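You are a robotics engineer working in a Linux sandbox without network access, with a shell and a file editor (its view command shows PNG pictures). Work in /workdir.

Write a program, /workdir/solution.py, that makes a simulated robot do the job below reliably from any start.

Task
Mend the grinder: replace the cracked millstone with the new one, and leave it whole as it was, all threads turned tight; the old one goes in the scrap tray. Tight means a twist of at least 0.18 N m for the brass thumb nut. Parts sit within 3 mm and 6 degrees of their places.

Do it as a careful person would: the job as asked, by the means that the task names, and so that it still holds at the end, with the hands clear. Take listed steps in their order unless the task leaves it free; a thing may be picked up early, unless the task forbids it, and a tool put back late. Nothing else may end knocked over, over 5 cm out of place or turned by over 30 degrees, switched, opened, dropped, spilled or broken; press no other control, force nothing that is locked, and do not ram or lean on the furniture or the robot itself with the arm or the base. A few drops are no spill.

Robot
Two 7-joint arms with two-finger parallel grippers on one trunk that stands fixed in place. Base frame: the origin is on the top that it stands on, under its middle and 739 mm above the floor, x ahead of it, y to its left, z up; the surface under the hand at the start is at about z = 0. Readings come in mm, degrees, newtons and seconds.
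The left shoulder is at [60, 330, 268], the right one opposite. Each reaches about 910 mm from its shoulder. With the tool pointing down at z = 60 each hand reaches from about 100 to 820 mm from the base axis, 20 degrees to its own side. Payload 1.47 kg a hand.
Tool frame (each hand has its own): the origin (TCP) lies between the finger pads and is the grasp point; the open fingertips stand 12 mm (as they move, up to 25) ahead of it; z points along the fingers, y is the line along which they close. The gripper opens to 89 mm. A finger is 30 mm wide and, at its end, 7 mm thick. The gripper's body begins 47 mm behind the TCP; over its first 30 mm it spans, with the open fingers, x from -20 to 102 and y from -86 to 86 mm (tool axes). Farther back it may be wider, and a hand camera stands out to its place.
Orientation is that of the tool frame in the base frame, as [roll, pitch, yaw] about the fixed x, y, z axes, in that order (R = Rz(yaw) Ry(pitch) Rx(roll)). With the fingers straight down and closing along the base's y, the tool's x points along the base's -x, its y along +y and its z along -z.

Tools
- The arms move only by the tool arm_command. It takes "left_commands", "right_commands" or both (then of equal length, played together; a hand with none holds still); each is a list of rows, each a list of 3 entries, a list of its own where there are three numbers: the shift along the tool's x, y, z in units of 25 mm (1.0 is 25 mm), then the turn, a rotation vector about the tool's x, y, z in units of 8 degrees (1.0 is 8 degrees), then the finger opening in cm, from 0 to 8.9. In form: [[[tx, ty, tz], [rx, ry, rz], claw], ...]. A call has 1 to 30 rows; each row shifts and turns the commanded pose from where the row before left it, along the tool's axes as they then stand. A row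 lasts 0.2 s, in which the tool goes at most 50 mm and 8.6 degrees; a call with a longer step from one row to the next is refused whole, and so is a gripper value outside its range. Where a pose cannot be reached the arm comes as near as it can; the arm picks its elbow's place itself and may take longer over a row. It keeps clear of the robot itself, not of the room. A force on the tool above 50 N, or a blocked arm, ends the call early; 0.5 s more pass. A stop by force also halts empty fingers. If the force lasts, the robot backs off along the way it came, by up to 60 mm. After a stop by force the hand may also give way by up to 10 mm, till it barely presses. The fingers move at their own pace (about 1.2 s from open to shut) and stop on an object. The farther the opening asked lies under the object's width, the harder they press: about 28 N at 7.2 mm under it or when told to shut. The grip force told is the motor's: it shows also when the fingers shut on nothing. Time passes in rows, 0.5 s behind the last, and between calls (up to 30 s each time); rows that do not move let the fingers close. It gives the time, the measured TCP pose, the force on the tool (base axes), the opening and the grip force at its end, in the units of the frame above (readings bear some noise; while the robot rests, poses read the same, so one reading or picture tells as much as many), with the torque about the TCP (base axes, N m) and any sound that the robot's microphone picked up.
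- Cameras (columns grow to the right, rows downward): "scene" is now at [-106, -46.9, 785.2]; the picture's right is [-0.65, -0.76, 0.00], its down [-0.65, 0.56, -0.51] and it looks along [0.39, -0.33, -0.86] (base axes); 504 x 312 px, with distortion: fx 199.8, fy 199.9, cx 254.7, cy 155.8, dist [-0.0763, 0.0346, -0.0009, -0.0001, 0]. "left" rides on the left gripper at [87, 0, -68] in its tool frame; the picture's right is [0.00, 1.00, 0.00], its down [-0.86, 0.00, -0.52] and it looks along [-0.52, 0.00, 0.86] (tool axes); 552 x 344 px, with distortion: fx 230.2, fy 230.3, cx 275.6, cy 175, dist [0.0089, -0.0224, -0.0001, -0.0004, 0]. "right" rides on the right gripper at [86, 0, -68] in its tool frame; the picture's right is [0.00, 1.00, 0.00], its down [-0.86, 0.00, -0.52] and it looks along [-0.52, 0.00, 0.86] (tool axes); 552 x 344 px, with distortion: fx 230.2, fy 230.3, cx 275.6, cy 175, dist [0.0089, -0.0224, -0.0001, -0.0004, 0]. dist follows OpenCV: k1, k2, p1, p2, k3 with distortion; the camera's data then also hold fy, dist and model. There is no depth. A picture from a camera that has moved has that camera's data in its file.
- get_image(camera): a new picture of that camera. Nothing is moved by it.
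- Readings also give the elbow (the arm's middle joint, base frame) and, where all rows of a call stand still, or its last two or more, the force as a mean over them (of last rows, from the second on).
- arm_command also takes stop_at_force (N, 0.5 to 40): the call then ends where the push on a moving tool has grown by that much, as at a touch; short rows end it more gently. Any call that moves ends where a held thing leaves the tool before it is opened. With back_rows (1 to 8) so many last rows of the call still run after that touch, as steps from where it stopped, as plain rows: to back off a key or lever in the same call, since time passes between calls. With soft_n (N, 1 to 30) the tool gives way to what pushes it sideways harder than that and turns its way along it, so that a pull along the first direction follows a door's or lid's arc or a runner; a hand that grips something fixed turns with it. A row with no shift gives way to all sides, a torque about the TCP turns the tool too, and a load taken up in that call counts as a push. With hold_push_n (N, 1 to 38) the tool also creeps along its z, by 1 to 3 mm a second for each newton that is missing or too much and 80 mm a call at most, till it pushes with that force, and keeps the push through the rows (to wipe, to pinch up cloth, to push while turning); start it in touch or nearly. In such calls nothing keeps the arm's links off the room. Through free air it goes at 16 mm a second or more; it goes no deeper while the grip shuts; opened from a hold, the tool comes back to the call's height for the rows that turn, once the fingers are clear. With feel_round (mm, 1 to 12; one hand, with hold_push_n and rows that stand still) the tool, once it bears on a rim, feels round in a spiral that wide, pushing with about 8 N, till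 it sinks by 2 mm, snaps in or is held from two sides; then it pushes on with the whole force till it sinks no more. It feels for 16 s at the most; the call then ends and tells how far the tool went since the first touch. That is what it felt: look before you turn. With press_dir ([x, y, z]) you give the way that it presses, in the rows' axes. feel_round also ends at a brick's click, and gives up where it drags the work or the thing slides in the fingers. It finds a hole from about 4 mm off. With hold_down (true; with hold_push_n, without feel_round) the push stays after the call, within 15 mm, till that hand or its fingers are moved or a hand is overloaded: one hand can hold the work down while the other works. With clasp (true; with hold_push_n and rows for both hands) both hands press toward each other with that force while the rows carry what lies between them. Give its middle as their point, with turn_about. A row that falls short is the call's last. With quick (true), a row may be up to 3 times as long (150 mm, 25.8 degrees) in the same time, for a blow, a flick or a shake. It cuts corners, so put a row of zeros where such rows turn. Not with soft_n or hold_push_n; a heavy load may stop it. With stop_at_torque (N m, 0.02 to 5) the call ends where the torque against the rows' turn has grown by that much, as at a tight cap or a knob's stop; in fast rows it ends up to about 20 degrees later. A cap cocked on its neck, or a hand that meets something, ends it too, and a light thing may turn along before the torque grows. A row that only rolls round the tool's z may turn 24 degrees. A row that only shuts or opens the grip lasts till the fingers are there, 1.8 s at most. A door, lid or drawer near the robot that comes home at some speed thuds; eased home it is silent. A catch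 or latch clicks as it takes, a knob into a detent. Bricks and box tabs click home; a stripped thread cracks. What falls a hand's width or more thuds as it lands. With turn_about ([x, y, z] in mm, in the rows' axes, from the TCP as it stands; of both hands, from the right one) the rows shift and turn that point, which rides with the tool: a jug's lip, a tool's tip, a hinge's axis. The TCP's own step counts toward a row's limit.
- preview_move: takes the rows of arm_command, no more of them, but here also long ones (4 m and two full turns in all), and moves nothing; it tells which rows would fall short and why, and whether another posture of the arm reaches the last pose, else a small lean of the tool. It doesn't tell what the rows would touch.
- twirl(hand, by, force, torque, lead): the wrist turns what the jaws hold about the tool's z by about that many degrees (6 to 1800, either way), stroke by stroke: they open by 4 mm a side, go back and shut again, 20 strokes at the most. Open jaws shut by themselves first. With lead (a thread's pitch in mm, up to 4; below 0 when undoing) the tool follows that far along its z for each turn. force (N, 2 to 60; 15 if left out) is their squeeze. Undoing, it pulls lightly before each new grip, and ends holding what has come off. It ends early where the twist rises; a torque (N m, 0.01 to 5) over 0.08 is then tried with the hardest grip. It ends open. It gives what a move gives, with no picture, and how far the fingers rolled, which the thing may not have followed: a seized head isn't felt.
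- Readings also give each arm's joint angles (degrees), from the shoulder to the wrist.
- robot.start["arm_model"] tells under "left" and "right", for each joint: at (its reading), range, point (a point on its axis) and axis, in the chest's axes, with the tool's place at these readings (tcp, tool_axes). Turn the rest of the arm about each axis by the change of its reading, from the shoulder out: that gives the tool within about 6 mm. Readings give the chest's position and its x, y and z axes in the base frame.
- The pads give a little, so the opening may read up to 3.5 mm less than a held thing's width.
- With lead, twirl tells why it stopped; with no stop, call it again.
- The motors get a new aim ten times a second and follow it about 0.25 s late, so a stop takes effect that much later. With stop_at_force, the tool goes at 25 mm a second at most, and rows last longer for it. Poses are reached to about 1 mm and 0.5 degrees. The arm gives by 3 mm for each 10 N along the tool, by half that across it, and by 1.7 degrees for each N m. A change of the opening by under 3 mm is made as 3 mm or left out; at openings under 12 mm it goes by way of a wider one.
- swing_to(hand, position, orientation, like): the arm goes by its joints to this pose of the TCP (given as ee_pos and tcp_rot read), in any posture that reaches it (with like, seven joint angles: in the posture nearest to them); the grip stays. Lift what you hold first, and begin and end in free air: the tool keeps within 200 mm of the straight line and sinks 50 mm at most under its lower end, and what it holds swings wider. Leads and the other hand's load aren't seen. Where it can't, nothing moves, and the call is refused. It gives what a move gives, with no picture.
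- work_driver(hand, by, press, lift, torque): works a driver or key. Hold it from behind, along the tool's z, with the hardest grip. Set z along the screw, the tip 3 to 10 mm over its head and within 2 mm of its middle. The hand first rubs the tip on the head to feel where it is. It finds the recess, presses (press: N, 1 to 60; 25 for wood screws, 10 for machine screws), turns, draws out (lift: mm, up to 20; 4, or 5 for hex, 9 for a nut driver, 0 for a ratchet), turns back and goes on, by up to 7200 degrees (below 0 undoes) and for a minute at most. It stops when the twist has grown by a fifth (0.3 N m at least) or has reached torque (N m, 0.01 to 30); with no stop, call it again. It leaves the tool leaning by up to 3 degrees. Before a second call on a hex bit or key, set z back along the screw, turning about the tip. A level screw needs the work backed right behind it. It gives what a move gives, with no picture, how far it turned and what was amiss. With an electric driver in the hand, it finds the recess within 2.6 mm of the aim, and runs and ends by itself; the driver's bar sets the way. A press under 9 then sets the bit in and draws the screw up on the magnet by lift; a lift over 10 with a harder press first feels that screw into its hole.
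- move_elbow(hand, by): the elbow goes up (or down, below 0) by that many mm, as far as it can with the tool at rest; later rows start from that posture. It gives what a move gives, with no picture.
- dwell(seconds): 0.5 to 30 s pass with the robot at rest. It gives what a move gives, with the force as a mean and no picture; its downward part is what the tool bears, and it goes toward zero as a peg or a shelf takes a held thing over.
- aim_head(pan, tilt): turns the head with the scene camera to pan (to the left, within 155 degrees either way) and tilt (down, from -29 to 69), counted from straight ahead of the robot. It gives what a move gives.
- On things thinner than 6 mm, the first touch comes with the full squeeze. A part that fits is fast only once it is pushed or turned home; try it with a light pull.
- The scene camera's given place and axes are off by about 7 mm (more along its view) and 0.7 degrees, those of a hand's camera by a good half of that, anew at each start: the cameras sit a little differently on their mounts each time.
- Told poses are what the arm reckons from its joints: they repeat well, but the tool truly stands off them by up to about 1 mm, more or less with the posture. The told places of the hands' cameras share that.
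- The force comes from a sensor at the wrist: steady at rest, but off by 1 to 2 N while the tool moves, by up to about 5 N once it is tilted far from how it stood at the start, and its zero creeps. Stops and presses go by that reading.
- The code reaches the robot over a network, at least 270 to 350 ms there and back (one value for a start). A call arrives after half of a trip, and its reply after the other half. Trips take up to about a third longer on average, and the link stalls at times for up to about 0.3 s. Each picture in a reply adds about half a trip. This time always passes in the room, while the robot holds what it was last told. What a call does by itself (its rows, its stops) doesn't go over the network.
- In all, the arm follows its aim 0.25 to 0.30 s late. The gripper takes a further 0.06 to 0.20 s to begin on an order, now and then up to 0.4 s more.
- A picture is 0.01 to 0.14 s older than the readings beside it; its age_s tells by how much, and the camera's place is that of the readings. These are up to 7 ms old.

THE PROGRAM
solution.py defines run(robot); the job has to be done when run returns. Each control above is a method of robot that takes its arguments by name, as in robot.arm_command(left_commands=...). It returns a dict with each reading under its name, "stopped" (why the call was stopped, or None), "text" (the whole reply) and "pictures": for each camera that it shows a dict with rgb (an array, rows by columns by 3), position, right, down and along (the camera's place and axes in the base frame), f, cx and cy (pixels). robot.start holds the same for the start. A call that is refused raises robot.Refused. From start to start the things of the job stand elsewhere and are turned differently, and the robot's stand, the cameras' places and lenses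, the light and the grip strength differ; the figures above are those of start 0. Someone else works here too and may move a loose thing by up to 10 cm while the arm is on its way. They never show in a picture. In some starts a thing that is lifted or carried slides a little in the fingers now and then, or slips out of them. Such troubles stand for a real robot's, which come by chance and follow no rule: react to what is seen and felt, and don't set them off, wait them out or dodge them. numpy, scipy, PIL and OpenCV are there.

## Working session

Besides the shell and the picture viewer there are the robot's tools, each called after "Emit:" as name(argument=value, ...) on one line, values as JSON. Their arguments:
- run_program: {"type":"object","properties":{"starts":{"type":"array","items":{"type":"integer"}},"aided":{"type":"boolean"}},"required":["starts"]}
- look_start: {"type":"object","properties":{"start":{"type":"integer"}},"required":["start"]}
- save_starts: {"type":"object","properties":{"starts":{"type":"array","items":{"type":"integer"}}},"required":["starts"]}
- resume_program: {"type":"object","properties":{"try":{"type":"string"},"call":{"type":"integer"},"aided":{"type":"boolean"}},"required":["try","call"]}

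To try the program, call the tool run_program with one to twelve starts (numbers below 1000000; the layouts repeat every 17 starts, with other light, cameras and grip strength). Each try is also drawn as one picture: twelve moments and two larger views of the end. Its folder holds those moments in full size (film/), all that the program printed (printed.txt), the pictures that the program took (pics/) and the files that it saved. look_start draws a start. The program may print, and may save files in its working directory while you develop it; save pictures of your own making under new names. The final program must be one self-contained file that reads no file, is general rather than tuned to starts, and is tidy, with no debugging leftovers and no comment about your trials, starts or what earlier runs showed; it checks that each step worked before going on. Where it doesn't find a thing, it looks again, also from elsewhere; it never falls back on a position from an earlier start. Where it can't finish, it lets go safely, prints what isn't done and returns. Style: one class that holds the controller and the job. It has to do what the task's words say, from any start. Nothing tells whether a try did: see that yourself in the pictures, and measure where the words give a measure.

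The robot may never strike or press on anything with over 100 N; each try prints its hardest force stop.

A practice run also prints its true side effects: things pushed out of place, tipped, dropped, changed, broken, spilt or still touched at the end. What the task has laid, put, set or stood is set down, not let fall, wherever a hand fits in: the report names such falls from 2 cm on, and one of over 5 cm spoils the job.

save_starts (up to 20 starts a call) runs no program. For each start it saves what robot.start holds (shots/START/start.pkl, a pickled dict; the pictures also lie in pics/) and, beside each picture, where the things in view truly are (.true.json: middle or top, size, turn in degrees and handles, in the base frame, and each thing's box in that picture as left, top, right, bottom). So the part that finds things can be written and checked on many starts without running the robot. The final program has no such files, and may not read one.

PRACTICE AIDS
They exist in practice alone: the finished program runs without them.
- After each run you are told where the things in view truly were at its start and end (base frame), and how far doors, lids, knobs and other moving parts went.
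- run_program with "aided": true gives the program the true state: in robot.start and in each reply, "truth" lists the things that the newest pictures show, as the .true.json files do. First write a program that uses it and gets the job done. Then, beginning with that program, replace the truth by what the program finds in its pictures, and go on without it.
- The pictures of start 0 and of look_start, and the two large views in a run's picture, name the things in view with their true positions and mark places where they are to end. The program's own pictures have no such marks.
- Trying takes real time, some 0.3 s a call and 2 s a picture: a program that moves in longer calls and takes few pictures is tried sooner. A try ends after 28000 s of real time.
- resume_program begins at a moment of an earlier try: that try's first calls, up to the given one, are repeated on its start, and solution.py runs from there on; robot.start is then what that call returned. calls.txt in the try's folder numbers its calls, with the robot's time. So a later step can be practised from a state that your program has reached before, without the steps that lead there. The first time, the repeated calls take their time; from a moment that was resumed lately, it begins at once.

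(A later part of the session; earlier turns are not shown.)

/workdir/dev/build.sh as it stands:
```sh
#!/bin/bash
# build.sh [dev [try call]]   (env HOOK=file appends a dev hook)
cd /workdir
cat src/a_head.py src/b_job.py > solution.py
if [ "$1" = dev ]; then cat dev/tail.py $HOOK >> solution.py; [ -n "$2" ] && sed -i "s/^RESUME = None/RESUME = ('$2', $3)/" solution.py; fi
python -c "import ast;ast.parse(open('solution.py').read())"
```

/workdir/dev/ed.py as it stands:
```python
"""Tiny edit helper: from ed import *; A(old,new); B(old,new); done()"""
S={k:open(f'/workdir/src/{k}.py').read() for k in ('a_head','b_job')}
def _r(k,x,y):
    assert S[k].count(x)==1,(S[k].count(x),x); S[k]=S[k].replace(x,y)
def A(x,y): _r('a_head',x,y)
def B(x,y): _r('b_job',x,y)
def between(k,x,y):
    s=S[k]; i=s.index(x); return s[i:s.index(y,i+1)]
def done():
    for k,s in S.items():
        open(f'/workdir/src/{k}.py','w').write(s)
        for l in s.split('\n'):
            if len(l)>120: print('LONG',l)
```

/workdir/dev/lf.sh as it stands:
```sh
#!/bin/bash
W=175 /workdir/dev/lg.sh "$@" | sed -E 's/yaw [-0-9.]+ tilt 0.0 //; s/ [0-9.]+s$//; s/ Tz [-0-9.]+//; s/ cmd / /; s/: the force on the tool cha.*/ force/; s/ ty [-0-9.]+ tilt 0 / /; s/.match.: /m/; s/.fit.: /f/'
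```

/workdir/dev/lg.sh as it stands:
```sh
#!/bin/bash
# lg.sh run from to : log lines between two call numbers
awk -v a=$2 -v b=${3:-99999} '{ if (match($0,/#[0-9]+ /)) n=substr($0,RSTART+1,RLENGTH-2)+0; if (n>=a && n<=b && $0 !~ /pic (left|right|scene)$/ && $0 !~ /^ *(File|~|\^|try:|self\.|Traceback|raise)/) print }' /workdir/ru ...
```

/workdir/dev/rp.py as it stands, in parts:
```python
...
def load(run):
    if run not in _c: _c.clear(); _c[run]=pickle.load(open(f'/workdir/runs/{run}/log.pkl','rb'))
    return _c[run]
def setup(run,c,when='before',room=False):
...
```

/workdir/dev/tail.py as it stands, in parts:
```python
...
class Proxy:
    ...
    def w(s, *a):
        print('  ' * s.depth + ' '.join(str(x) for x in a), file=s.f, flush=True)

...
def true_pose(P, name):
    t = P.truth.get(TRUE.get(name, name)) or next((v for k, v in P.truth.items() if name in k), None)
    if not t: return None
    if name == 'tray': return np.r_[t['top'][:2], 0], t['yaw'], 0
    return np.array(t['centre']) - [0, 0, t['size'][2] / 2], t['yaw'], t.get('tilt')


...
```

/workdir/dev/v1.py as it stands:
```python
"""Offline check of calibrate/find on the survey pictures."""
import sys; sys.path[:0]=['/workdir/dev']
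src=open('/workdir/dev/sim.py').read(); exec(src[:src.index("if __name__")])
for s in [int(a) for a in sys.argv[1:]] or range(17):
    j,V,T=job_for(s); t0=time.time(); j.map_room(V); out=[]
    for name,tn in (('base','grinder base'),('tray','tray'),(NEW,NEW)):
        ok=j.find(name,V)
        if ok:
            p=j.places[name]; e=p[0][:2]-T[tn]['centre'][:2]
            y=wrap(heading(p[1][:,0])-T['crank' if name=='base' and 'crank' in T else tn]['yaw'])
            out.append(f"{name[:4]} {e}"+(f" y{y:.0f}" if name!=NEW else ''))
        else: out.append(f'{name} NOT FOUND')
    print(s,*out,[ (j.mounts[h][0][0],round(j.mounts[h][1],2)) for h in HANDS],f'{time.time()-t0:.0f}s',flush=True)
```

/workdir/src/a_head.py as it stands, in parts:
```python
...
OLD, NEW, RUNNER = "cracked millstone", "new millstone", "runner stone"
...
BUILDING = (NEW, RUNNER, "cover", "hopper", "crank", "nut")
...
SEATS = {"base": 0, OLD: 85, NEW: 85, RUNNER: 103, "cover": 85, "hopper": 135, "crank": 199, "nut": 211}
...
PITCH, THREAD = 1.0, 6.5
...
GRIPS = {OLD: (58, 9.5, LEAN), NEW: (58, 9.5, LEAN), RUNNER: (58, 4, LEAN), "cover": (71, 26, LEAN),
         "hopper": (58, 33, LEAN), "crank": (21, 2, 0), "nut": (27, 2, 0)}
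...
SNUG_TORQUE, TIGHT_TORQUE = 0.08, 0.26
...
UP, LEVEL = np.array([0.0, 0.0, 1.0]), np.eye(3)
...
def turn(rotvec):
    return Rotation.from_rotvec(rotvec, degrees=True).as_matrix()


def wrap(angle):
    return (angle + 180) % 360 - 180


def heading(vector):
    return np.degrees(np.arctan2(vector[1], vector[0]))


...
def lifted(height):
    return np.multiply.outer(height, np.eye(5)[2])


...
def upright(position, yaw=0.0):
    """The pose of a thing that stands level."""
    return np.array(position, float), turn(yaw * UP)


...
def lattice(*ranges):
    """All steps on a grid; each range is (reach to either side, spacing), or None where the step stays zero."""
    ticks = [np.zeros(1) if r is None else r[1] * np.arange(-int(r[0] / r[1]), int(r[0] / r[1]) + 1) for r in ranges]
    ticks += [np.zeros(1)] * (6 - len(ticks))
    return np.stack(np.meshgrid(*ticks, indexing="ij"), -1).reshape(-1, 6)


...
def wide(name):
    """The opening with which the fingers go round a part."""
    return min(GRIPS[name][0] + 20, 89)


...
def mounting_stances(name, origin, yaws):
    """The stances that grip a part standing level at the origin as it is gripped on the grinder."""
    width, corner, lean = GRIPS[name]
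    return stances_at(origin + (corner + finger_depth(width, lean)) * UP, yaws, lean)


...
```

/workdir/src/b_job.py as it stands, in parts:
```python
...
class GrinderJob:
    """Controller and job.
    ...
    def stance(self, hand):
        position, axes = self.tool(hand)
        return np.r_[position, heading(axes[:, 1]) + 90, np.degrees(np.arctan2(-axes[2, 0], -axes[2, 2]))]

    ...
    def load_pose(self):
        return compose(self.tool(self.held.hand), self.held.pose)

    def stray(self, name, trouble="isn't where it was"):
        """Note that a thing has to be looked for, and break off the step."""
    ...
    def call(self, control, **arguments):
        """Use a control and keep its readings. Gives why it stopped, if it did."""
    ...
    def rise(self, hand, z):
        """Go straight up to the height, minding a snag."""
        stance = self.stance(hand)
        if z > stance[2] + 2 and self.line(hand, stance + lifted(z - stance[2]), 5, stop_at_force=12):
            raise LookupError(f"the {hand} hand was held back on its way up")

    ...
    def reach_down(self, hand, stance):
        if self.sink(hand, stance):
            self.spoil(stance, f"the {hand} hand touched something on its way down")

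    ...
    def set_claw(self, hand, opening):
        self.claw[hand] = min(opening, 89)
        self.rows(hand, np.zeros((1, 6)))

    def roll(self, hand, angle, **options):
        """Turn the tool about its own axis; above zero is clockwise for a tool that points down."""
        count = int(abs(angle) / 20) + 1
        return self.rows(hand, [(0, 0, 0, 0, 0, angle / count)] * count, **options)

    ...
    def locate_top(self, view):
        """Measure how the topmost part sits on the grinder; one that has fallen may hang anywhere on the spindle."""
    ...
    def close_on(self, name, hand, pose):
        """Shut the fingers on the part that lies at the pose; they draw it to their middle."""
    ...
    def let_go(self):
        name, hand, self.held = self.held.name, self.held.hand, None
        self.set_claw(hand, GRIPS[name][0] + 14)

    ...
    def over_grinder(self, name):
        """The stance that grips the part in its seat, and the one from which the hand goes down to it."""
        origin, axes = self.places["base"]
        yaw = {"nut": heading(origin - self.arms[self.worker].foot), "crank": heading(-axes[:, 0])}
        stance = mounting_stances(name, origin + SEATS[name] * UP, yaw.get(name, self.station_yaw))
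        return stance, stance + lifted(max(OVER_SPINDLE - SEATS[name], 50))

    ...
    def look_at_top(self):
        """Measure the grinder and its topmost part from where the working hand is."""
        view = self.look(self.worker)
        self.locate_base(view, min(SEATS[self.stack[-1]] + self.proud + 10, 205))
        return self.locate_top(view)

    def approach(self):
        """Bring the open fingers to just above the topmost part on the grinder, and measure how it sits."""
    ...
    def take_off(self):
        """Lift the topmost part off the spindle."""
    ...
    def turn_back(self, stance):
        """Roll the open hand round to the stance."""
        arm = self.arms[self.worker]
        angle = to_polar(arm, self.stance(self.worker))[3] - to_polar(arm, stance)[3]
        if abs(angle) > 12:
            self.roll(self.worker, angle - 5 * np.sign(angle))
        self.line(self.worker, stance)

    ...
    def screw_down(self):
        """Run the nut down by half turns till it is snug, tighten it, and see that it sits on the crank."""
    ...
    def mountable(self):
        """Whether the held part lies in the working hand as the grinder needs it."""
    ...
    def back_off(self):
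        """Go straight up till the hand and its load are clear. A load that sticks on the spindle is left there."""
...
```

```bash
cd /workdir && PYTHONPATH=dev python - <<'EOF'
from ed import *
B('''        steps = lattice((2, 1), (2, 1), (4 if name == "nut" else 2, 1), None, None, spin)
''','''        steps = lattice((2, 1), (2, 1), None if name == "nut" else (2, 1), None, None, spin)
''')
B('''        self.proud = proud if proud > (0 if name == "nut" else 3) else 0.0
''','''        if name != "nut" or name in self.unsure:
            self.proud = proud if proud > 3 else 0.0
''')
B('''        """Measure how the topmost part sits on the grinder; one that has fallen may hang anywhere on the spindle."""
''','''        """Measure how the topmost part sits on the grinder.

        One that has fallen may hang anywhere on the spindle. Else the nut's height is best known from its turns.
        """
''')
done()
EOF
cat > dev/z4.py <<'EOF'
exec(open('/workdir/dev/rp.py').read().split("if __name__")[0])
import glob,os
E=[]
for run in sorted(glob.glob('/workdir/runs/02[2-4]*')):
    run=os.path.basename(run)
    if not os.path.exists(f'/workdir/runs/{run}/log.pkl'): continue
    for c in load(run)['ctx']:
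        if c['fn']=='locate_top' and c['what']=='nut' and not(run=='024_start30' and c['call']>300):
            j,v,r=setup(run,c); t=true_pose(r,'nut'); j.proud=6.0*(t[0][2]>214); p=j.locate_top(v); F=turn(j.stance(j.worker)[3]*UP)
            E.append(np.r_[t[0][2],((c['result'][0]-t[0])@F)[:2],((p[0]-t[0])@F)[:2],((j.places['base'][0]-t[0])@F)[:2]])
E=np.array(E)
for m in (E[:,0]<214,E[:,0]>214): print(m.sum(),'mean',E[m,1:].mean(0),'sd',E[m,1:].std(0),'max',np.abs(E[m,1:]).max(0))
EOF
python dev/z4.py
```

```text
33 mean [0.7 0.  1.2 0.  0.7 0.2] sd [1.3 0.8 1.  0.8 1.3 1.2] max [3.7 1.6 3.4 1.8 2.8 2.2]
26 mean [0.5 0.2 1.4 0.2 0.6 0.4] sd [0.8 0.9 0.7 0.9 0.9 1.4] max [1.9 2.3 2.8 2.3 2.6 2.8]
```

```bash
cd /workdir && PYTHONPATH=dev python - <<'EOF'
from ed import *
B('''None if name == "nut" else (2, 1), None, None, spin)''','''(2, 1), None, None, spin)''')
B('''        """Run the nut down by half turns till it is snug, tighten it, and see that it sits on the crank."""
''','''        """Run the nut down by half turns till it is snug, and tighten it. If it jams or runs idle, take it off."""
''')
B('''        for _ in range(20):
            self.claw[hand] = GRIPS["nut"][0] + 12
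            self.turn_back(seated + [0, 0, self.proud, 90, 0])''','''        for _ in range(18):
            self.claw[hand] = GRIPS["nut"][0] + 12
            self.turn_back(seated + [0, 0, self.proud, 90, 0])''')
B('''        self.turn_back(seated + [0, 0, self.proud, 30, 0])
        stop = self.call("twirl", hand=hand, by=180, force=40, torque=TIGHT_TORQUE, lead=PITCH)
        self.set_claw(hand, wide("nut"))
        self.rise(hand, self.over_grinder("nut")[1][2])
        self.look_at_top()
        self.tight = "rose to the torque" in (stop or "") and self.proud < 2.5
''','''        seats, stop = snug and self.proud < 2.5, None
        if seats:
            self.turn_back(seated + [0, 0, self.proud, 30, 0])
            stop = self.call("twirl", hand=hand, by=360, force=40, torque=TIGHT_TORQUE, lead=PITCH)
        self.set_claw(hand, wide("nut"))
        self.rise(hand, self.over_grinder("nut")[1][2])
        if not seats:
            self.unsure.add("nut")
        self.look_at_top()
        self.tight = "rose to the torque" in (stop or "")
        if not seats:
            self.take_off()
''')
done()
EOF
python dev/z4.py; grep -h "stop_at_torque" runs/02[234]_*/log.txt | grep STOP | sed -E 's/.*Tz ([-0-9.]+) op [0-9.]+ STOP stopped in row ([0-9]+).*/\1:\2/' | tr '\n' ' '; grep -h -A1 "twirl.*by=180" runs/02[234]_*/log.txt | grep rolled | sort | uniq -c | sort -rn | head -20
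```

```text
33 mean [0.7 0.  0.8 0.  0.7 0.2] sd [1.3 0.8 1.2 0.8 1.3 1.2] max [3.7 1.6 2.9 1.7 2.8 2.2]
26 mean [0.5 0.2 0.9 0.2 0.6 0.4] sd [0.8 0.9 0.6 0.9 0.9 1.4] max [1.9 2.3 1.9 2.3 2.6 2.8]
-0.07:3 -0.12:7 -0.01:10 -0.09:3 -0.1:3 -0.08:10 -0.03:10 -0.1:10 -0.03:2 -0.07:10 -0.02:3 -0.07:10 -0.11:5 -0.03:3      25        fingers rolled: 180.0 | strokes: 2
      4        fingers rolled: 1.0 | strokes: 2
      3        fingers rolled: 10.0 | strokes: 2
      2        fingers rolled: 9.0 | strokes: 2
      2        fingers rolled: 32.0 | strokes: 2
      1        fingers rolled: 21.0 | strokes: 2
      1        fingers rolled: 0.0 | strokes: 2
```

```bash
cd /workdir && PYTHONPATH=dev python - <<'EOF'
from ed import *
between('b_job','    def screw_down(self):','    def mountable(self):','''    def screw_down(self):
        """Run the nut down by half turns till it is snug, and tighten it. If it jams or runs idle, take it off."""
        hand = self.worker
        seated = mounting_stances("nut", self.approach()[0] - self.proud * UP, self.over_grinder("nut")[0][3])
        self.reach_down(hand, seated + lifted(self.proud))
        for _ in range(18):
            self.claw[hand] = GRIPS["nut"][0] + 12
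            self.turn_back(seated + [0, 0, self.proud, 90, 0])
            self.close_on("nut", hand, upright(np.r_[seated[:2], SEATS["nut"] + self.proud]))
            snug = self.roll(hand, 180, stop_at_torque=SNUG_TORQUE)
            self.proud = max(self.proud - PITCH * abs(wrap(seated[3] + 90 - self.stance(hand)[3])) / 360, 0)
            self.let_go()
            if snug and self.proud < 2.5:
                self.tighten(seated + lifted(self.proud))
                return
        self.unsure.add("nut")
        self.back_off()
        self.take_off()

    def tighten(self, stance):
        """Turn the snug nut tight, and see that it sits."""
        hand = self.worker
        self.turn_back(stance + [0, 0, 0, 30, 0])
        stop = self.call("twirl", hand=hand, by=180, force=40, torque=TIGHT_TORQUE, lead=PITCH)
        self.set_claw(hand, wide("nut"))
        self.rise(hand, self.over_grinder("nut")[1][2])
        self.look_at_top()
        self.tight = "rose to the torque" in (stop or "")

''')
done()
EOF
cat dev/ed.py; grep -n "def screw_down" -A36 src/b_job.py | tail -8
```

```text
"""Tiny edit helper: from ed import *; A(old,new); B(old,new); done()"""
S={k:open(f'/workdir/src/{k}.py').read() for k in ('a_head','b_job')}
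def _r(k,x,y):
    assert S[k].count(x)==1,(S[k].count(x),x); S[k]=S[k].replace(x,y)
def A(x,y): _r('a_head',x,y)
def B(x,y): _r('b_job',x,y)
def between(k,x,y):
    s=S[k]; i=s.index(x); return s[i:s.index(y,i+1)]
def done():
    for k,s in S.items():
        open(f'/workdir/src/{k}.py','w').write(s)
        for l in s.split('\n'):
            if len(l)>120: print('LONG',l)
794-        name, stance = self.held.name, self.load_stances(np.zeros(3), 0)
795-        ahead, _, above, _, lean = stance - mounting_stances(name, np.zeros(3), 0)
796-        axes = attitudes(stance) @ self.held.pose[1]
797-        return (self.held.hand == self.worker and self.held.seen and axes[2, 2] > 0.99 and -3 < above < 9
798-                and abs(ahead) < (2.5 if name == "nut" else 8) and abs(lean) < (3 if name == "nut" else 6)
799-                and (name != "crank" or axes[0, 0] < -0.97))
800-
801-    def take_aim(self, yaw):Traceback (most recent call last):
  File "<stdin>", line 2, in <module>
TypeError: between() takes 3 positional arguments but 4 were given
```

```bash
cd /workdir && PYTHONPATH=dev python - <<'EOF'
from ed import *
B(between('b_job','    def screw_down(self):','    def mountable(self):'),'''    def screw_down(self):
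        """Run the nut down by half turns till it is snug, and tighten it. If it jams or runs idle, take it off."""
        hand = self.worker
        seated = mounting_stances("nut", self.approach()[0] - self.proud * UP, self.over_grinder("nut")[0][3])
        self.reach_down(hand, seated + lifted(self.proud))
        for _ in range(18):
            self.claw[hand] = GRIPS["nut"][0] + 12
            self.turn_back(seated + [0, 0, self.proud, 90, 0])
            self.close_on("nut", hand, upright(np.r_[seated[:2], SEATS["nut"] + self.proud]))
            snug = self.roll(hand, 180, stop_at_torque=SNUG_TORQUE)
            self.proud = max(self.proud - PITCH * abs(wrap(seated[3] + 90 - self.stance(hand)[3])) / 360, 0)
            self.let_go()
            if snug and self.proud < 2.5:
                self.tighten(seated + lifted(self.proud))
                return
        self.unsure.add("nut")
        self.back_off()
        self.take_off()

    def tighten(self, stance):
        """Turn the snug nut tight, and see that it sits."""
        hand = self.worker
        self.turn_back(stance + [0, 0, 0, 30, 0])
        stop = self.call("twirl", hand=hand, by=180, force=40, torque=TIGHT_TORQUE, lead=PITCH)
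        self.set_claw(hand, wide("nut"))
        self.rise(hand, self.over_grinder("nut")[1][2])
        self.look_at_top()
        self.tight = "rose to the torque" in (stop or "")

''')
done()
EOF
cat > dev/hdrop.py <<'EOF'
def HOOK(job, P):
    """Practice only: let go of carried parts at random moments, to test the recovery."""
    rng = np.random.default_rng(int(abs(P.start['right_ee_pos'][0] * 10)) + SEED)
    left = dict.fromkeys((*BUILDING, OLD), 0)
    for name in rng.choice(list(left), DROPS, replace=False): left[name] = 1
    rows0 = GrinderJob.rows
    def rows(self, hand, steps, **options):
        steps = np.array(steps, float); held = self.held
        if held and left[held.name] and np.abs(steps[:, :3]).sum() > 40 and options.get('stop_at_force', 12) == 12 and rng.random() < CHANCE:
            left[held.name] = 0; k = rng.integers(1, len(steps) + 1)
            cmds = [[(s[:3] / 25).tolist(), (s[3:] / 8).tolist(), 0.0] for s in steps[:k]] + [[[0, 0, 0], [0, 0, 0], (GRIPS[held.name][0] + 5) / 10]]
            self.busy = hand; self.state.update(P.arm_command(**{f'{hand}_commands': cmds}))
            origin, axes = self.load_pose(); P.w('DROP', held.name, origin)
            self.places[held.name] = upright(origin * [1, 1, 0], heading(axes[:, 0]))
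            self.held, self.claw[hand] = None, wide(held.name)
            self.stray(held.name, 'DROP')
        return rows0(self, hand, steps, **options)
    GrinderJob.rows = rows
SEED, DROPS, CHANCE = 0, 5, 0.3
EOF
HOOK=dev/hdrop.py dev/build.sh dev; python dev/v1.py 2>&1 | tail -18 | cut -c1-200
```

```text
0 base [0. 3.] y-0 tray [-5. 15.] y-6 new  [ 2. -1.] [(array([ 88. ,  -1.4, -70. ]), np.float64(0.94)), (array([ 83. ,   2.5, -64.9]), np.float64(0.97))] 8s
1 base [3. 1.] y0 tray [ 6. -1.] y-176 new  [-6.  3.] [(array([ 88.7,  -0.4, -71.4]), np.float64(0.99)), (array([ 87.4,   0.6, -70.7]), np.float64(0.96))] 8s
2 base [-1.  2.] y-0 tray [ 4. -3.] y-179 new  [-1.  1.] [(array([ 92.9,  -1. , -67.8]), np.float64(0.81)), (array([ 86.3,   2.8, -67.6]), np.float64(0.79))] 8s
3 base [ 15. -21.] y-0 tray [ 4. -2.] y0 new  [ 5. -3.] [(array([ 84.1,   2.2, -70.5]), np.float64(0.9)), (array([ 89.9,  -1. , -69.3]), np.float64(0.91))] 9s
4 base [ 0. -6.] y-0 tray [ 5. -2.] y179 new  [3. 0.] [(array([ 89.8,   3.9, -73.1]), np.float64(0.93)), (array([ 83.7,  -1. , -66.7]), np.float64(0.87))] 8s
5 base [-9. -1.] y-0 tray [-21.   6.] y-178 new  [-11.   3.] [(array([ 86.4,  -1.2, -69.6]), np.float64(0.84)), (array([ 84.2,   1.9, -66.7]), np.float64(0.72))] 8s
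6 base [1. 4.] y0 tray [1. 3.] y-178 new  [ 1. -3.] [(array([ 86.3,   0.7, -68. ]), np.float64(0.94)), (array([ 82.6,  -3.7, -65.9]), np.float64(0.97))] 9s
7 base [ 9. -1.] y-0 tray [-3.  5.] y-178 new  [2. 2.] [(array([ 90.1,  -1.5, -71.6]), np.float64(0.97)), (array([ 85.8,   0.9, -65.4]), np.float64(0.91))] 8s
8 base [ 5. -7.] y0 tray [-4. -6.] y0 new  [  6. -11.] [(array([ 79.6,   5.6, -66.3]), np.float64(0.97)), (array([ 87.3,  -6.3, -70. ]), np.float64(0.94))] 8s
9 base [ -2. -11.] y-0 tray [ 8. -5.] y177 new  [ 2. -6.] [(array([ 86.6,  -0.4, -69.6]), np.float64(0.91)), (array([ 81.2,   1.4, -57.9]), np.float64(0.85))] 8s
10 base [-1. -5.] y-0 tray [-1. -4.] y-179 new  [ 6. -7.] [(array([ 81.4,   0.9, -60.9]), np.float64(0.97)), (array([ 87.5,  -3.6, -63.3]), np.float64(0.94))] 8s
11 base [6. 3.] y0 tray [ 0. -8.] y-179 new  [-2. -3.] [(array([ 82.8,   1. , -63.8]), np.float64(0.99)), (array([ 87.1,   2.6, -67.9]), np.float64(0.96))] 9s
12 base [ -1. -10.] y0 tray [-7.  6.] y-180 new  [-1. -7.] [(array([ 89.5,   0.7, -71.2]), np.float64(0.9)), (array([ 82.5,   1. , -59.8]), np.float64(0.8))] 8s
13 base [-5.  4.] y0 tray [-5. -1.] y-179 new  [4. 2.] [(array([ 85.2,  -0.5, -68.8]), np.float64(0.99)), (array([ 84.9,   0.4, -64. ]), np.float64(0.92))] 8s
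14 base [ 5. -6.] y-0 tray [ 5. -3.] y-180 new  [ 5. -5.] [(array([ 89.3,   0.5, -66.7]), np.float64(0.9)), (array([ 88.5,   2.4, -78.4]), np.float64(0.88))] 8s
15 base [ 3. -1.] y-0 tray [-5.  3.] y-180 new  [-3. -1.] [(array([ 85.3,   2.5, -72.1]), np.float64(0.93)), (array([ 89.9,   2.4, -65.5]), np.float64(0.89))] 8s
16 base [ 9. -7.] y0 tray [1. 1.] y-179 new  [ 2. -1.] [(array([ 83.1,  -0.2, -68.5]), np.float64(0.96)), (array([ 88.7,   1.1, -64.4]), np.float64(0.98))] 8s
```

Emit:
run_program(starts=[1,2,6,7,10,13], aided=true)

```text
start 1: the program ran to its end; ended at 1081 s after 436 calls; force stops 0; side effects: none; picture: runs/028_start1/film.png
truly, at the start (base frame, mm): new millstone middle [279.0, -9.0, 9.0], turned -13.0 degrees; grey runner stone middle [205.0, 120.0, 112.0], turned -90.0 degrees; stone cover middle [205.0, 120.0, 116.0], turned -90.0 degrees; grinder hopper middle [205.0, 120.0, 163.0], turned -90.0 degrees; grinder crank middle [205.0, 82.0, 219.0], turned -90.0 degrees; brass thumb nut middle [205.0, 120.0, 219.0], turned -90.0 degrees; scrap top [186.0, -175.0, 4.0], turned -106.0 degrees; grinder leaflet middle [545.0, -140.0, 133.0], turned -102.0 degrees; grinder base middle [205.0, 120.0, 109.0], turned -90.0 degrees; scrap tray middle [186.0, -175.0, 11.0], turned -106.0 degrees
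truly, at the end (base frame, mm): grey runner stone middle [206.0, 121.0, 112.0], turned -66.0 degrees; stone cover middle [205.0, 121.0, 116.0], turned -57.0 degrees; grinder hopper middle [206.0, 121.0, 163.0], turned -93.0 degrees; grinder crank middle [205.0, 83.0, 219.0], turned -91.0 degrees; brass thumb nut middle [205.0, 120.0, 219.0], turned 45.0 degrees; cracked millstone middle [186.0, -175.0, 13.0], turned -115.0 degrees; scrap top [186.0, -175.0, 4.0], turned -106.0 degrees
calls 437 time 1080.4 cpu 49 tight True #112 the hopper DROP|#155 the runner stone DROP|#199 the new millstone isn't where it was|#210 the new millstone DROP|#299 the nut DROP|#323 the nut wasn't between the fingers

start 2: the program ran to its end; ended at 906 s after 360 calls; force stops 0; side effects: none; picture: runs/028_start2/film.png
truly, at the start (base frame, mm): new millstone middle [276.0, -345.0, 9.0], turned -131.0 degrees; stone cover middle [166.0, -159.0, 116.0], turned -45.0 degrees; grinder hopper middle [166.0, -159.0, 163.0], turned -45.0 degrees; grinder crank middle [193.0, -186.0, 219.0], turned -45.0 degrees; brass thumb nut middle [166.0, -159.0, 219.0], turned -45.0 degrees; scrap top [357.0, -482.0, 4.0], turned -43.0 degrees; scrap tray middle [357.0, -482.0, 11.0], turned -43.0 degrees; grinder leaflet middle [591.0, -289.0, 133.0], turned -41.0 degrees
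truly, at the end (base frame, mm): new millstone middle [167.0, -157.0, 94.0], turned -150.0 degrees; stone cover middle [167.0, -157.0, 116.0], turned -44.0 degrees; grinder hopper middle [167.0, -157.0, 163.0], turned -43.0 degrees; grinder crank middle [193.0, -184.0, 219.0], turned -45.0 degrees; brass thumb nut middle [167.0, -158.0, 219.0], turned 62.0 degrees; cracked millstone middle [355.0, -481.0, 13.0], turned 90.0 degrees; scrap top [357.0, -482.0, 4.0], turned -43.0 degrees
calls 361 time 905.6 cpu 38 tight True #141 the runner stone DROP|#152 the cracked millstone DROP|#174 the new millstone DROP|#278 the nut's thread didn't take

start 6: the program ran to its end; ended at 1038 s after 426 calls; force stops 0; side effects: none; picture: runs/028_start6/film.png
truly, at the start (base frame, mm): new millstone middle [275.0, -281.0, 9.0], turned -27.0 degrees; grey runner stone middle [255.0, -130.0, 112.0], turned -90.0 degrees; stone cover middle [255.0, -130.0, 116.0], turned -90.0 degrees; grinder hopper middle [255.0, -130.0, 163.0], turned -90.0 degrees; grinder crank middle [255.0, -168.0, 219.0], turned -90.0 degrees; brass thumb nut middle [255.0, -130.0, 219.0], turned -90.0 degrees; scrap top [257.0, -450.0, 4.0], turned -89.0 degrees; grinder leaflet middle [525.0, -423.0, 133.0], turned -87.0 degrees; scrap tray middle [257.0, -450.0, 11.0], turned -89.0 degrees; grinder base middle [255.0, -130.0, 109.0], turned -90.0 degrees
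truly, at the end (base frame, mm): new millstone middle [255.0, -128.0, 94.0], turned 60.0 degrees; stone cover middle [256.0, -128.0, 116.0], turned -91.0 degrees; grinder hopper middle [256.0, -128.0, 163.0], turned -83.0 degrees; grinder crank middle [255.0, -167.0, 219.0], turned -90.0 degrees; brass thumb nut middle [255.0, -129.0, 219.0], turned -22.0 degrees; cracked millstone middle [255.0, -447.0, 13.0], turned 175.0 degrees; scrap top [257.0, -450.0, 4.0], turned -89.0 degrees
calls 427 time 1037.6 cpu 41 tight True #111 the hopper DROP|#139 the cover DROP|#168 the runner stone DROP|#211 the new millstone DROP|#313 the nut DROP

start 7: the program ran to its end; ended at 1032 s after 415 calls; force stops 0; side effects: none; picture: runs/028_start7/film.png
truly, at the start (base frame, mm): new millstone middle [195.0, -338.0, 9.0], turned -61.0 degrees; grey runner stone middle [166.0, -159.0, 112.0], turned -45.0 degrees; stone cover middle [166.0, -159.0, 116.0], turned -45.0 degrees; grinder hopper middle [166.0, -159.0, 163.0], turned -45.0 degrees; grinder crank middle [193.0, -186.0, 219.0], turned -45.0 degrees; brass thumb nut middle [166.0, -159.0, 219.0], turned -45.0 degrees; scrap top [326.0, -490.0, 4.0], turned -29.0 degrees; grinder leaflet middle [507.0, -252.0, 133.0], turned -40.0 degrees; scrap tray middle [326.0, -490.0, 11.0], turned -29.0 degrees
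truly, at the end (base frame, mm): new millstone middle [167.0, -158.0, 94.0], turned -13.0 degrees; stone cover middle [167.0, -157.0, 116.0], turned -47.0 degrees; grinder hopper middle [168.0, -158.0, 163.0], turned 37.0 degrees; grinder crank middle [193.0, -185.0, 219.0], turned -45.0 degrees; brass thumb nut middle [167.0, -158.0, 219.0], turned 67.0 degrees; cracked millstone middle [324.0, -489.0, 13.0], turned -133.0 degrees; scrap top [326.0, -490.0, 4.0], turned -29.0 degrees
calls 416 time 1031.5 cpu 45 tight True #112 the hopper DROP|#122 the cover DROP|#151 the runner stone DROP|#285 the crank DROP|#320 the nut isn't where it was

start 10: the program ran to its end; ended at 626 s after 261 calls; force stops 0; side effects: none; picture: runs/028_start10/film.png
truly, at the start (base frame, mm): new millstone middle [247.0, -355.0, 9.0], turned -19.0 degrees; grey runner stone middle [237.0, -159.0, 112.0], turned -45.0 degrees; stone cover middle [237.0, -159.0, 116.0], turned -45.0 degrees; grinder hopper middle [237.0, -159.0, 163.0], turned -45.0 degrees; grinder crank middle [263.0, -186.0, 219.0], turned -45.0 degrees; brass thumb nut middle [237.0, -159.0, 219.0], turned -45.0 degrees; scrap top [535.0, -384.0, 4.0], turned -43.0 degrees
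truly, at the end (base frame, mm): new millstone middle [252.0, -191.0, 99.0], turned 28.0 degrees; grey runner stone middle [430.0, 70.0, 9.0], turned 4.0 degrees; stone cover middle [283.0, 15.0, 35.0], turned 132.0 degrees; grinder hopper middle [190.0, 40.0, 28.0], turned -18.0 degrees; grinder crank middle [416.0, -84.0, 20.0], turned -65.0 degrees; brass thumb nut middle [333.0, 50.0, 8.0], turned -81.0 degrees; cracked millstone middle [534.0, -383.0, 13.0], turned -158.0 degrees; scrap top [535.0, -384.0, 4.0], turned -43.0 degrees
Stopped, as the new millstone isn't where it was. Not done: the new millstone isn't on the grinder; the runner stone isn't on the grinder; the cover isn't on the grinder; the hopper isn't on the grinder; the crank isn't on the grinder; the nut isn't on the grinder.
calls 262 time 625.7 cpu 75 tight False #127 the cover DROP|#151 the cracked millstone DROP|#182 the new millstone DROP|#191 the new millstone isn't where it was|#198 the new millstone isn't where it was|#204 the new millstone lies where no hand has room to take it|#209 the new millstone isn't where it was|#217 the new millstone isn't where it was|#225 the new millsto

start 13: the program ran to its end; ended at 705 s after 270 calls; force stops 0; side effects: none; picture: runs/028_start13/film.png
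truly, at the start (base frame, mm): new millstone middle [267.0, -45.0, 9.0], turned -120.0 degrees; grey runner stone middle [205.0, 120.0, 112.0], turned -90.0 degrees; stone cover middle [205.0, 120.0, 116.0], turned -90.0 degrees; grinder hopper middle [205.0, 120.0, 163.0], turned -90.0 degrees; grinder crank middle [205.0, 82.0, 219.0], turned -90.0 degrees; brass thumb nut middle [205.0, 120.0, 219.0], turned -90.0 degrees; scrap top [167.0, -194.0, 4.0], turned -70.0 degrees; grinder leaflet middle [535.0, -81.0, 133.0], turned -92.0 degrees
truly, at the end (base frame, mm): grey runner stone middle [206.0, 120.0, 112.0], turned -72.0 degrees; stone cover middle [205.0, 119.0, 116.0], turned 173.0 degrees; grinder hopper middle [298.0, -76.0, 26.0], turned -46.0 degrees; grinder crank middle [183.0, -28.0, 10.0], turned 58.0 degrees; brass thumb nut middle [370.0, 221.0, 8.0], turned -13.0 degrees; cracked millstone middle [167.0, -194.0, 13.0], turned -84.0 degrees; scrap top [167.0, -194.0, 4.0], turned -70.0 degrees
Stopped, as there is no free place for the hopper. Not done: the hopper isn't on the grinder; the crank isn't on the grinder; the nut isn't on the grinder.
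calls 271 time 704.7 cpu 44 tight False #98 the crank DROP|#101 the crank isn't in its seat|#111 the hopper DROP|#127 the hopper slipped out of the fingers|#138 the cover DROP|#148 the runner stone DROP|#256 the hopper isn't where it was|#265 there is no free place for the hopper|#265 there is no free place for the hopper|#267 the hopper had to be left
```

```bash
cd /workdir; dev/lf.sh 028_start10 176 215 | grep -v "n=1 " | cut -c1-170; echo; dev/lf.sh 028_start13 95 131 | grep -v "n=1 " | cut -c1-170
```

```text
 = locate new millstone at [248.5 -355.1 0. ] ERR [1.5 0.1 0. ] {'s': 0.93, 'f': 0.69}
 #177 430s r n=15 saf=4.0 [249.5 -355.1 35.8] [-9.9 38.5 0.2] F [-1.4 0.5 -0.4] op 78.4 
 = locate new millstone at [247.7 -354.8 0. ] ERR [0.7 0.3 0. ] {'s': 0.75, 'f': 0.67}
 #181 437s r n=14 saf=12 [245.8 -354.4 105.4] [-9.9 37.8 0.2] F [-1.3 0.5 -1.6] op 57.4 
> put_on new millstone
 #182 441s r n=14 [255.1 -200.5 286. ] [33.5 37.9 -0.2] F [-1.3 0.1 -0.4] op 63.2 
 DROP new millstone [255.7 -200.3 250. ]
 !! put_on LookupError('the new millstone DROP') 
> back_off 
> regain 
 > seek new millstone 
 #184 446s r n=11 [241. -211.9 269.7] [40. -19.1 0.3] F [0.6 -0.5 -0.3] op 88.7 
 = find new millstone NOT FOUND {'s': 0.67}
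 #186 452s r n=15 [239.6 -188.2 270.1] [-40.1 -19. 0.1] F [0.2 -0.3 -0.1] op 88.7 
 #187 454s move_elbow r by=200 [239.6 -187.8 270.5] [-40. -18.9 -0.1] F [0.2 -0.5 -0.3] op 88.7 
 right hand out of reach, approached as far as the arm can: row 1
 = find new millstone at [263. -238.7 44.7] yaw 132.0 tilt 90.0 ERR [30.8 -29. -54.3] {'s': 0.8}
> pick new millstone 
 > choose_grip new millstone 
 = grip right [264.4 -240.2 51.5 312. 19. ] 16 14
 #189 459s r n=9 [263.7 -239.7 122.2] [-48.2 19.3 0.1] F [-0.1 0.1 -0.3] op 78.1 
 #190 461s move_elbow r by=200 [263.9 -240. 122.1] [-48.1 19. 0.2] F [-0.2 0.1 -0.2] op 78.1 
 right hand out of reach, approached as far as the arm can: row 1
 !! locate LookupError("the new millstone isn't where it was") {'s': 0.49, 'f': 0.36}
> back_off 
> regain 
 > seek new millstone 
 #193 465s r n=9 [247.2 -225.7 269.9] [-39.8 -18.9 -0.3] F [0.4 -0.4 -0.5] op 88.7 
 = find new millstone NOT FOUND {'s': 0.73}
 #195 472s r n=15 [273.3 -221.7 269.9] [-120. -19.3 0.3] F [-0.9 -0.2 0. ] op 88.7 
 = find new millstone at [263. -238.7 44.7] yaw 132.0 tilt 90.0 ERR [33.9 25.3 -54.3] {'s': 0.76}
> pick new millstone 
 > choose_grip new millstone 
 = grip right [265.2 -241.1 50.4 312. 38. ] 16 13
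 #197 479s r n=17 [266.1 -240.7 120.8] [-48.2 37.7 -0.3] F [-0.8 0.6 0. ] op 78.1 
 !! locate LookupError("the new millstone isn't where it was") {'s': 0.46, 'f': 0.32}
> back_off 
> regain 
 > seek new millstone 
 #200 484s r n=11 [247.6 -225.8 270.5] [-39.8 -19.2 -0.2] F [0.1 -0.6 -0.3] op 88.7 
 = find new millstone NOT FOUND {'s': 0.75}
 #202 491s r n=15 [273.2 -221.2 270.5] [-120. -19.2 0.3] F [-0.5 -0.2 -0.2] op 88.7 
 #203 492s move_elbow r by=200 [273.1 -220.9 270.4] [-119.9 -19.1 0.3] F [-0.9 0.1 -0.3] op 88.7 
 right hand out of reach, approached as far as the arm can: row 1
 = find new millstone at [215. -242.7 44.7] yaw 48.0 tilt 90.0 ERR [55.3 -3.9 -54.3] {'s': 0.74}
> pick new millstone 
 > choose_grip new millstone 
 = grip left [221. -236. 51.9 228. 0. ] -6 -113
 !! pick LookupError('the new millstone lies where no hand has room to take it') 
> back_off 
> regain 
 > seek new millstone 
 #206 498s r n=3 [224.6 -226.1 269.6] [-120.3 -19. 0.1] F [-0.7 -0.3 0.2] op 88.7 
 = find new millstone at [281. -177.3 44.7] yaw -48.0 tilt 90.0 ERR [-22.9 27.2 -54.3] {'s': 0.75}
> pick new millstone 
 > choose_grip new millstone 
 = grip right [295.2 -193.1 50.4 -48. 38. ] 5 1
 #208 505s r n=17 [296.1 -192.6 121.4] [-47.5 37.8 0.1] F [-0.1 -0.9 0.1] op 78.1 
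 !! locate LookupError("the new millstone isn't where it was") {'s': 0.44, 'f': 0.25}
> back_off 
> regain 
 > seek new millstone 
 #211 510s r n=11 [265.5 -164. 269.9] [-40.4 -18.9 -0.1] F [0.2 -0.7 -0.1] op 88.7 
 = find new millstone NOT FOUND {'s': 0.75}
 #213 516s r n=15 [291. -159.8 269.9] [-119.9 -19. -0.1] F [-0.4 -0.2 -0.1] op 88.7 
 = find new millstone at [261. -235.7 44.7] yaw 132.0 tilt 90.0 ERR [34.2 20.8 -54.3] {'s': 0.73}
> pick new millstone 
 > choose_grip new millstone 
 = grip right [255.8 -229.9 50.4 312. 38. ] 2 1
 #215 523s r n=17 [256.2 -229.9 121.2] [-47.8 38. -0. ] F [0.8 -0.5 2. ] op 78.4 

 #96 211s l n=3 [204.8 120.6 227.3] [89.7 0.2 -0.1] F [5. -0.8 -1.3] op 19.2 
 #97 214s l n=10 saf=12 [204.1 121.2 276.9] [89.7 0.2 -0.3] F [0.3 0.1 -1. ] op 19.2 
> park crank
 > set_down 127.86088050883035 crank
 #98 217s l n=3 [223.5 121.4 277.1] [91.8 0.2 0.1] F [0.3 0.2 -0.4] op 25.6 
 DROP crank [223.6 120.3 250.2]
 !! set_down LookupError('the crank DROP') 
> back_off 
> regain 
 > approach 
 #100 220s l n=3 [203.9 121.7 276.9] [89.8 0.2 0.2] F [0.4 0.4 -0.2] op 40.4 
 = locate_base base at [205. 119.7 0.2] ERR [-0.3 -0. 0.2] {'s': 0.68, 'f': 0.8}
 !! locate_top LookupError("the crank isn't in its seat") {'s': 0.28, 'f': 0.42}
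 > back_off 
 > seek crank 
 #103 224s l n=5 [201.1 100.2 269.2] [80. -19.3 -0.2] F [0.5 -0.4 -0.6] op 88.8 
 = find crank at [178.2 -71.2 11.3] yaw 57.0 tilt 90.0 ERR [-1.1 0.9 1.3] ty 58.0 tilt 91 {'s': 0.84}
> take_off hopper
 > approach 
 #105 231s l n=21 [204.3 121.1 291.7] [-24.7 37.7 0.2] F [0.2 0.1 -0.1] op 78.0 
 = locate_base base at [206.3 118.8 0.1] ERR [1.7 -0.6 0.1] {'s': 0.81, 'f': 0.64}
 #107 235s l n=12 saf=4.0 [205.8 120. 239.4] [-25.1 38.3 -0.2] F [0. 0.1 0.3] op 78.0 
 = locate_base base at [205.1 119.2 0.2] ERR [0.5 -0.7 0.2] {'s': 0.72, 'f': 0.67}
 = locate_top hopper at [205.7 118.8 135.2] ERR [1.1 -0.8 0.2] {'s': 0.92, 'f': 0.83}
 #109 239s l n=11 saf=4.0 [205.3 119.7 193.8] [-25.1 37.8 0.1] F [0.1 0.2 -0.1] op 78.0 
 #111 245s l n=16 [205.8 119.6 267.8] [-25.2 37.7 0.2] F [0.3 -0.1 -0.2] op 62.8 
 DROP hopper [206. 118.6 209. ]
 !! take_off LookupError('the hopper DROP') 
> back_off 
> regain 
 > approach 
 #114 249s l n=3 [204.3 120.4 291.5] [-25.2 38.2 -0.1] F [0.1 0.2 -0.1] op 78.0 
 = locate_base base at [206. 118.7 -0. ] ERR [1.4 -0.7 -0. ] {'s': 0.8, 'f': 0.61}
 = locate_top hopper at [206.1 119.6 135. ] ERR [1.2 0.1 -0. ] {'s': 0.87, 'f': 0.95}
 #116 254s l n=12 saf=4.0 [206.4 118.8 239.1] [-24.9 38.1 -0.1] F [0.3 -0.3 0.2] op 78.0 
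 = locate_base base at [204.9 120. 0.1] ERR [-0.1 -0.1 0.1] {'s': 0.7, 'f': 0.69}
 = locate_top hopper at [205.7 119.4 135.1] ERR [0.9 -0.2 0.1] {'s': 0.93, 'f': 0.85}
 > back_off 
 #119 258s l n=7 saf=12 [206.5 119.2 270. ] [-24.9 38. -0.1] F [0.3 0. -0.3] op 78.0 
> take_off hopper
 > approach 
 #120 259s l n=3 [203.3 121.4 291.8] [-24.9 37.9 -0.1] F [0.2 -0.2 0. ] op 78.0 
 = locate_base base at [206.4 118.8 -0.2] ERR [1.8 -0.5 -0.2] {'s': 0.79, 'f': 0.7}
 #122 263s l n=12 saf=4.0 [207. 119.7 238.8] [-25.4 38.1 -0.1] F [0. -0.2 -0.1] op 78.0 
 = locate_base base at [205.3 119.7 -0. ] ERR [0.4 -0.1 -0. ] {'s': 0.7, 'f': 0.6}
 = locate_top hopper at [206. 119.4 135. ] ERR [1.1 -0.1 -0. ] {'s': 0.92, 'f': 0.87}
 #124 267s l n=11 saf=4.0 [205.3 120.3 193.9] [-24.9 37.9 0.4] F [-0.2 0.1 -0.2] op 78.0 
 #126 274s l n=20 saf=12 [204.5 120.2 291.1] [-24.8 38. 0. ] F [0.2 -0.3 -1. ] op 57.6 
> park hopper
 > set_down 32.267727977243325 hopper
 #127 279s l n=17 [310. 341.4 130.3] [32.1 37.8 -0. ] F [0.4 -0.3 -0.1] op 17.6 STOP row 17 : the held thing left the tool;
 !! set_down LookupError('the hopper slipped out of the fingers') 
> back_off 
> regain 
 > seek hopper 
 #129 288s l n=22 [294.2 328.9 269.5] [40. -19.1 -0.1] F [0.2 0.1 -0.3] op 88.8 
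 = find hopper at [307. 341.8 13.6] yaw 156.0 tilt 64.0 ERR [2.7 1.7 -0.1] ty -69.0 tilt 65 {'s': 0.83}
> take_off cover
 > approach 
 #131 296s l n=17 [204.9 120.6 283.4] [-24.8 37.8 0.1] F [0.5 0.1 0.1] op 88.8 
```

View /workdir/runs/028_start10/film.png

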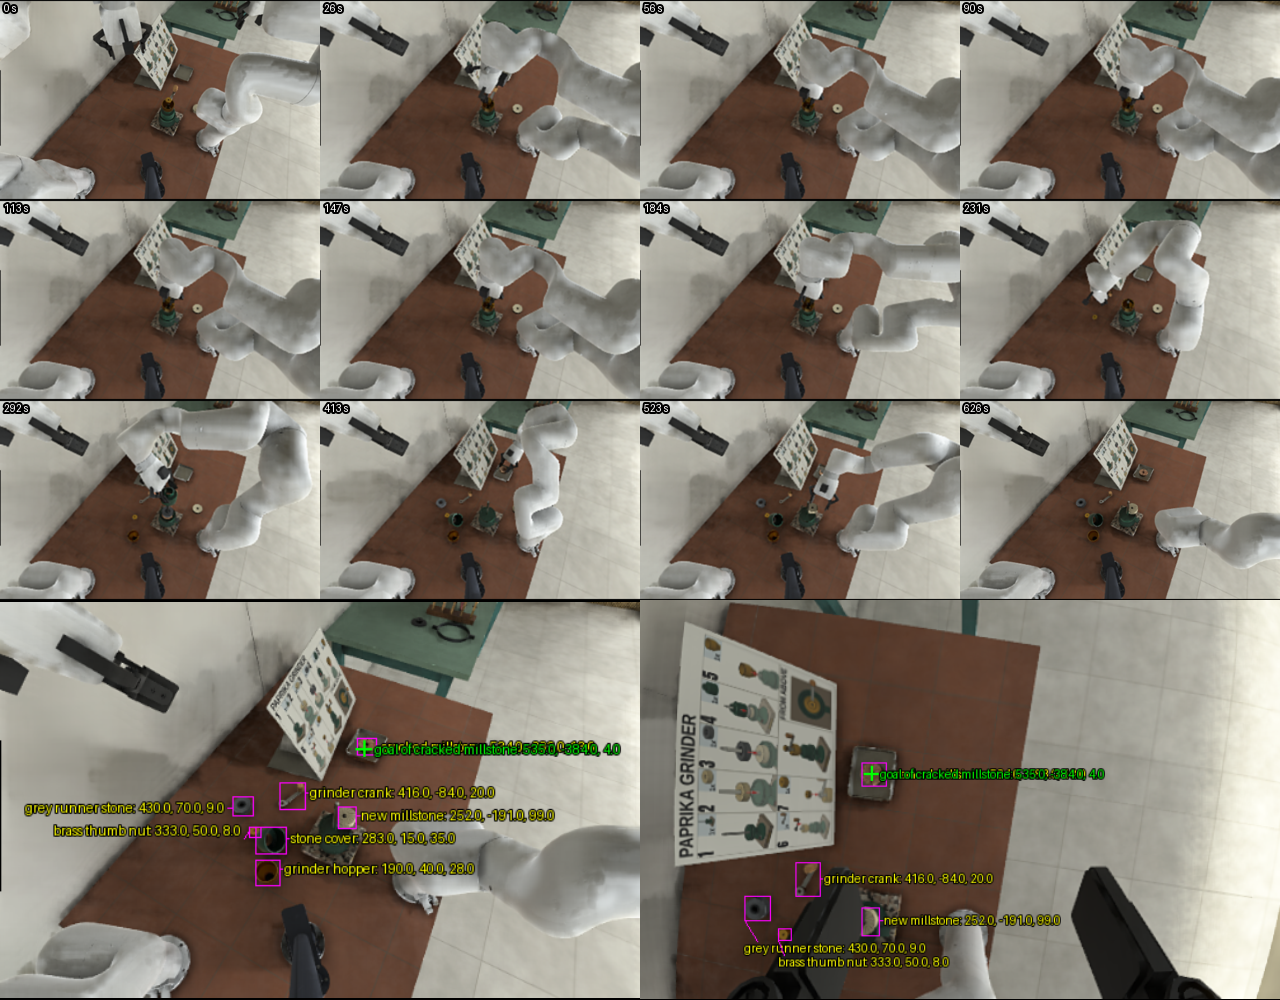

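```bash
cd /workdir && dev/lf.sh 028_start13 252 272 | grep -v "n=1 " | cut -c1-170; python dev/rp.py 1.6 028_start13:256,258,260,262,264 028_start10:188
```

```text
 #252 650s l n=2 saf=8 [264.9 -67.2 64.7] [-13.8 -6.9 0.2] F [0.7 0.4 -0.3] op 56.8 
 #253 654s l n=29 saf=2 [265.4 -67.3 35. ] [-13.8 -7. 0.1] F [0.7 0.7 0.2] op 56.4 STOP row 15 : force
 #255 660s l n=15 saf=12 [266.1 -68.6 106.6] [-13.4 -7. -0.3] F [0.6 0.6 0.3] op 71.6 
 !! locate LookupError("the hopper isn't where it was") {'s': 0.42, 'f': 0.34}
> back_off 
> regain 
 > seek hopper 
 #258 664s l n=7 [291.1 -70.8 269.1] [-20.4 -18.7 0. ] F [0.5 0.5 0.3] op 88.4 
 = find hopper at [323.6 -84.2 13.6] yaw 168.0 tilt 64.0 ERR [1.9 0.7 -0.1] ty -57.0 tilt 65 {'s': 0.83}
> pick hopper 
 > choose_grip hopper 
 = grip left [285.8 -76.2 39.7 168. 0. ] 40 19
 #260 674s l n=29 [285.2 -76. 109.5] [167.9 -0.1 0.2] F [0.5 1.1 0.6] op 77.5 
 = locate hopper at [321.6 -84.8 13.6] yaw 170.6 tilt 64.0 ERR [-0.2 1.7 -0.1] ty -57.0 tilt 65 {'s': 0.91, 'f': 0.93}
 #262 680s l n=16 saf=4.0 [283.3 -77.7 39.2] [170.7 -0.1 -0.3] F [0.5 0.8 0.6] op 77.5 
 = locate hopper at [322.2 -84.2 13.6] yaw 170.9 tilt 64.0 ERR [-0.5 1.1 -0.1] ty -57.0 tilt 65 {'s': 1.0, 'f': 0.91}
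 #265 686s l n=14 saf=12 [283. -77.4 109.9] [170.7 -0.1 0.2] F [0.8 0.8 0.3] op 57.6 
> park hopper
 !! park RuntimeError('there is no free place for the hopper') 
> leave hopper
 > back_off hopper
 > park hopper
 !! park RuntimeError('there is no free place for the hopper') 
 > abandon_load hopper
 #266 692s l n=20 saf=3 [283.4 -77.6 39.4] [170.7 0.4 -0.4] F [0.7 0.2 0.7] op 57.6 STOP row 17 : force
 !! abandon_load LookupError('the hopper had to be left') 
 > back_off 
 #269 698s l n=11 saf=12 [283. -77.8 91.9] [170.7 -0. 0.1] F [0.6 0.5 0.4] op 72.0 
 #270 705s l n=29 [331.7 210.1 600.4] [-23.3 -31.4 -0.3] F [0.9 0.9 0.5] op 72.0 
```

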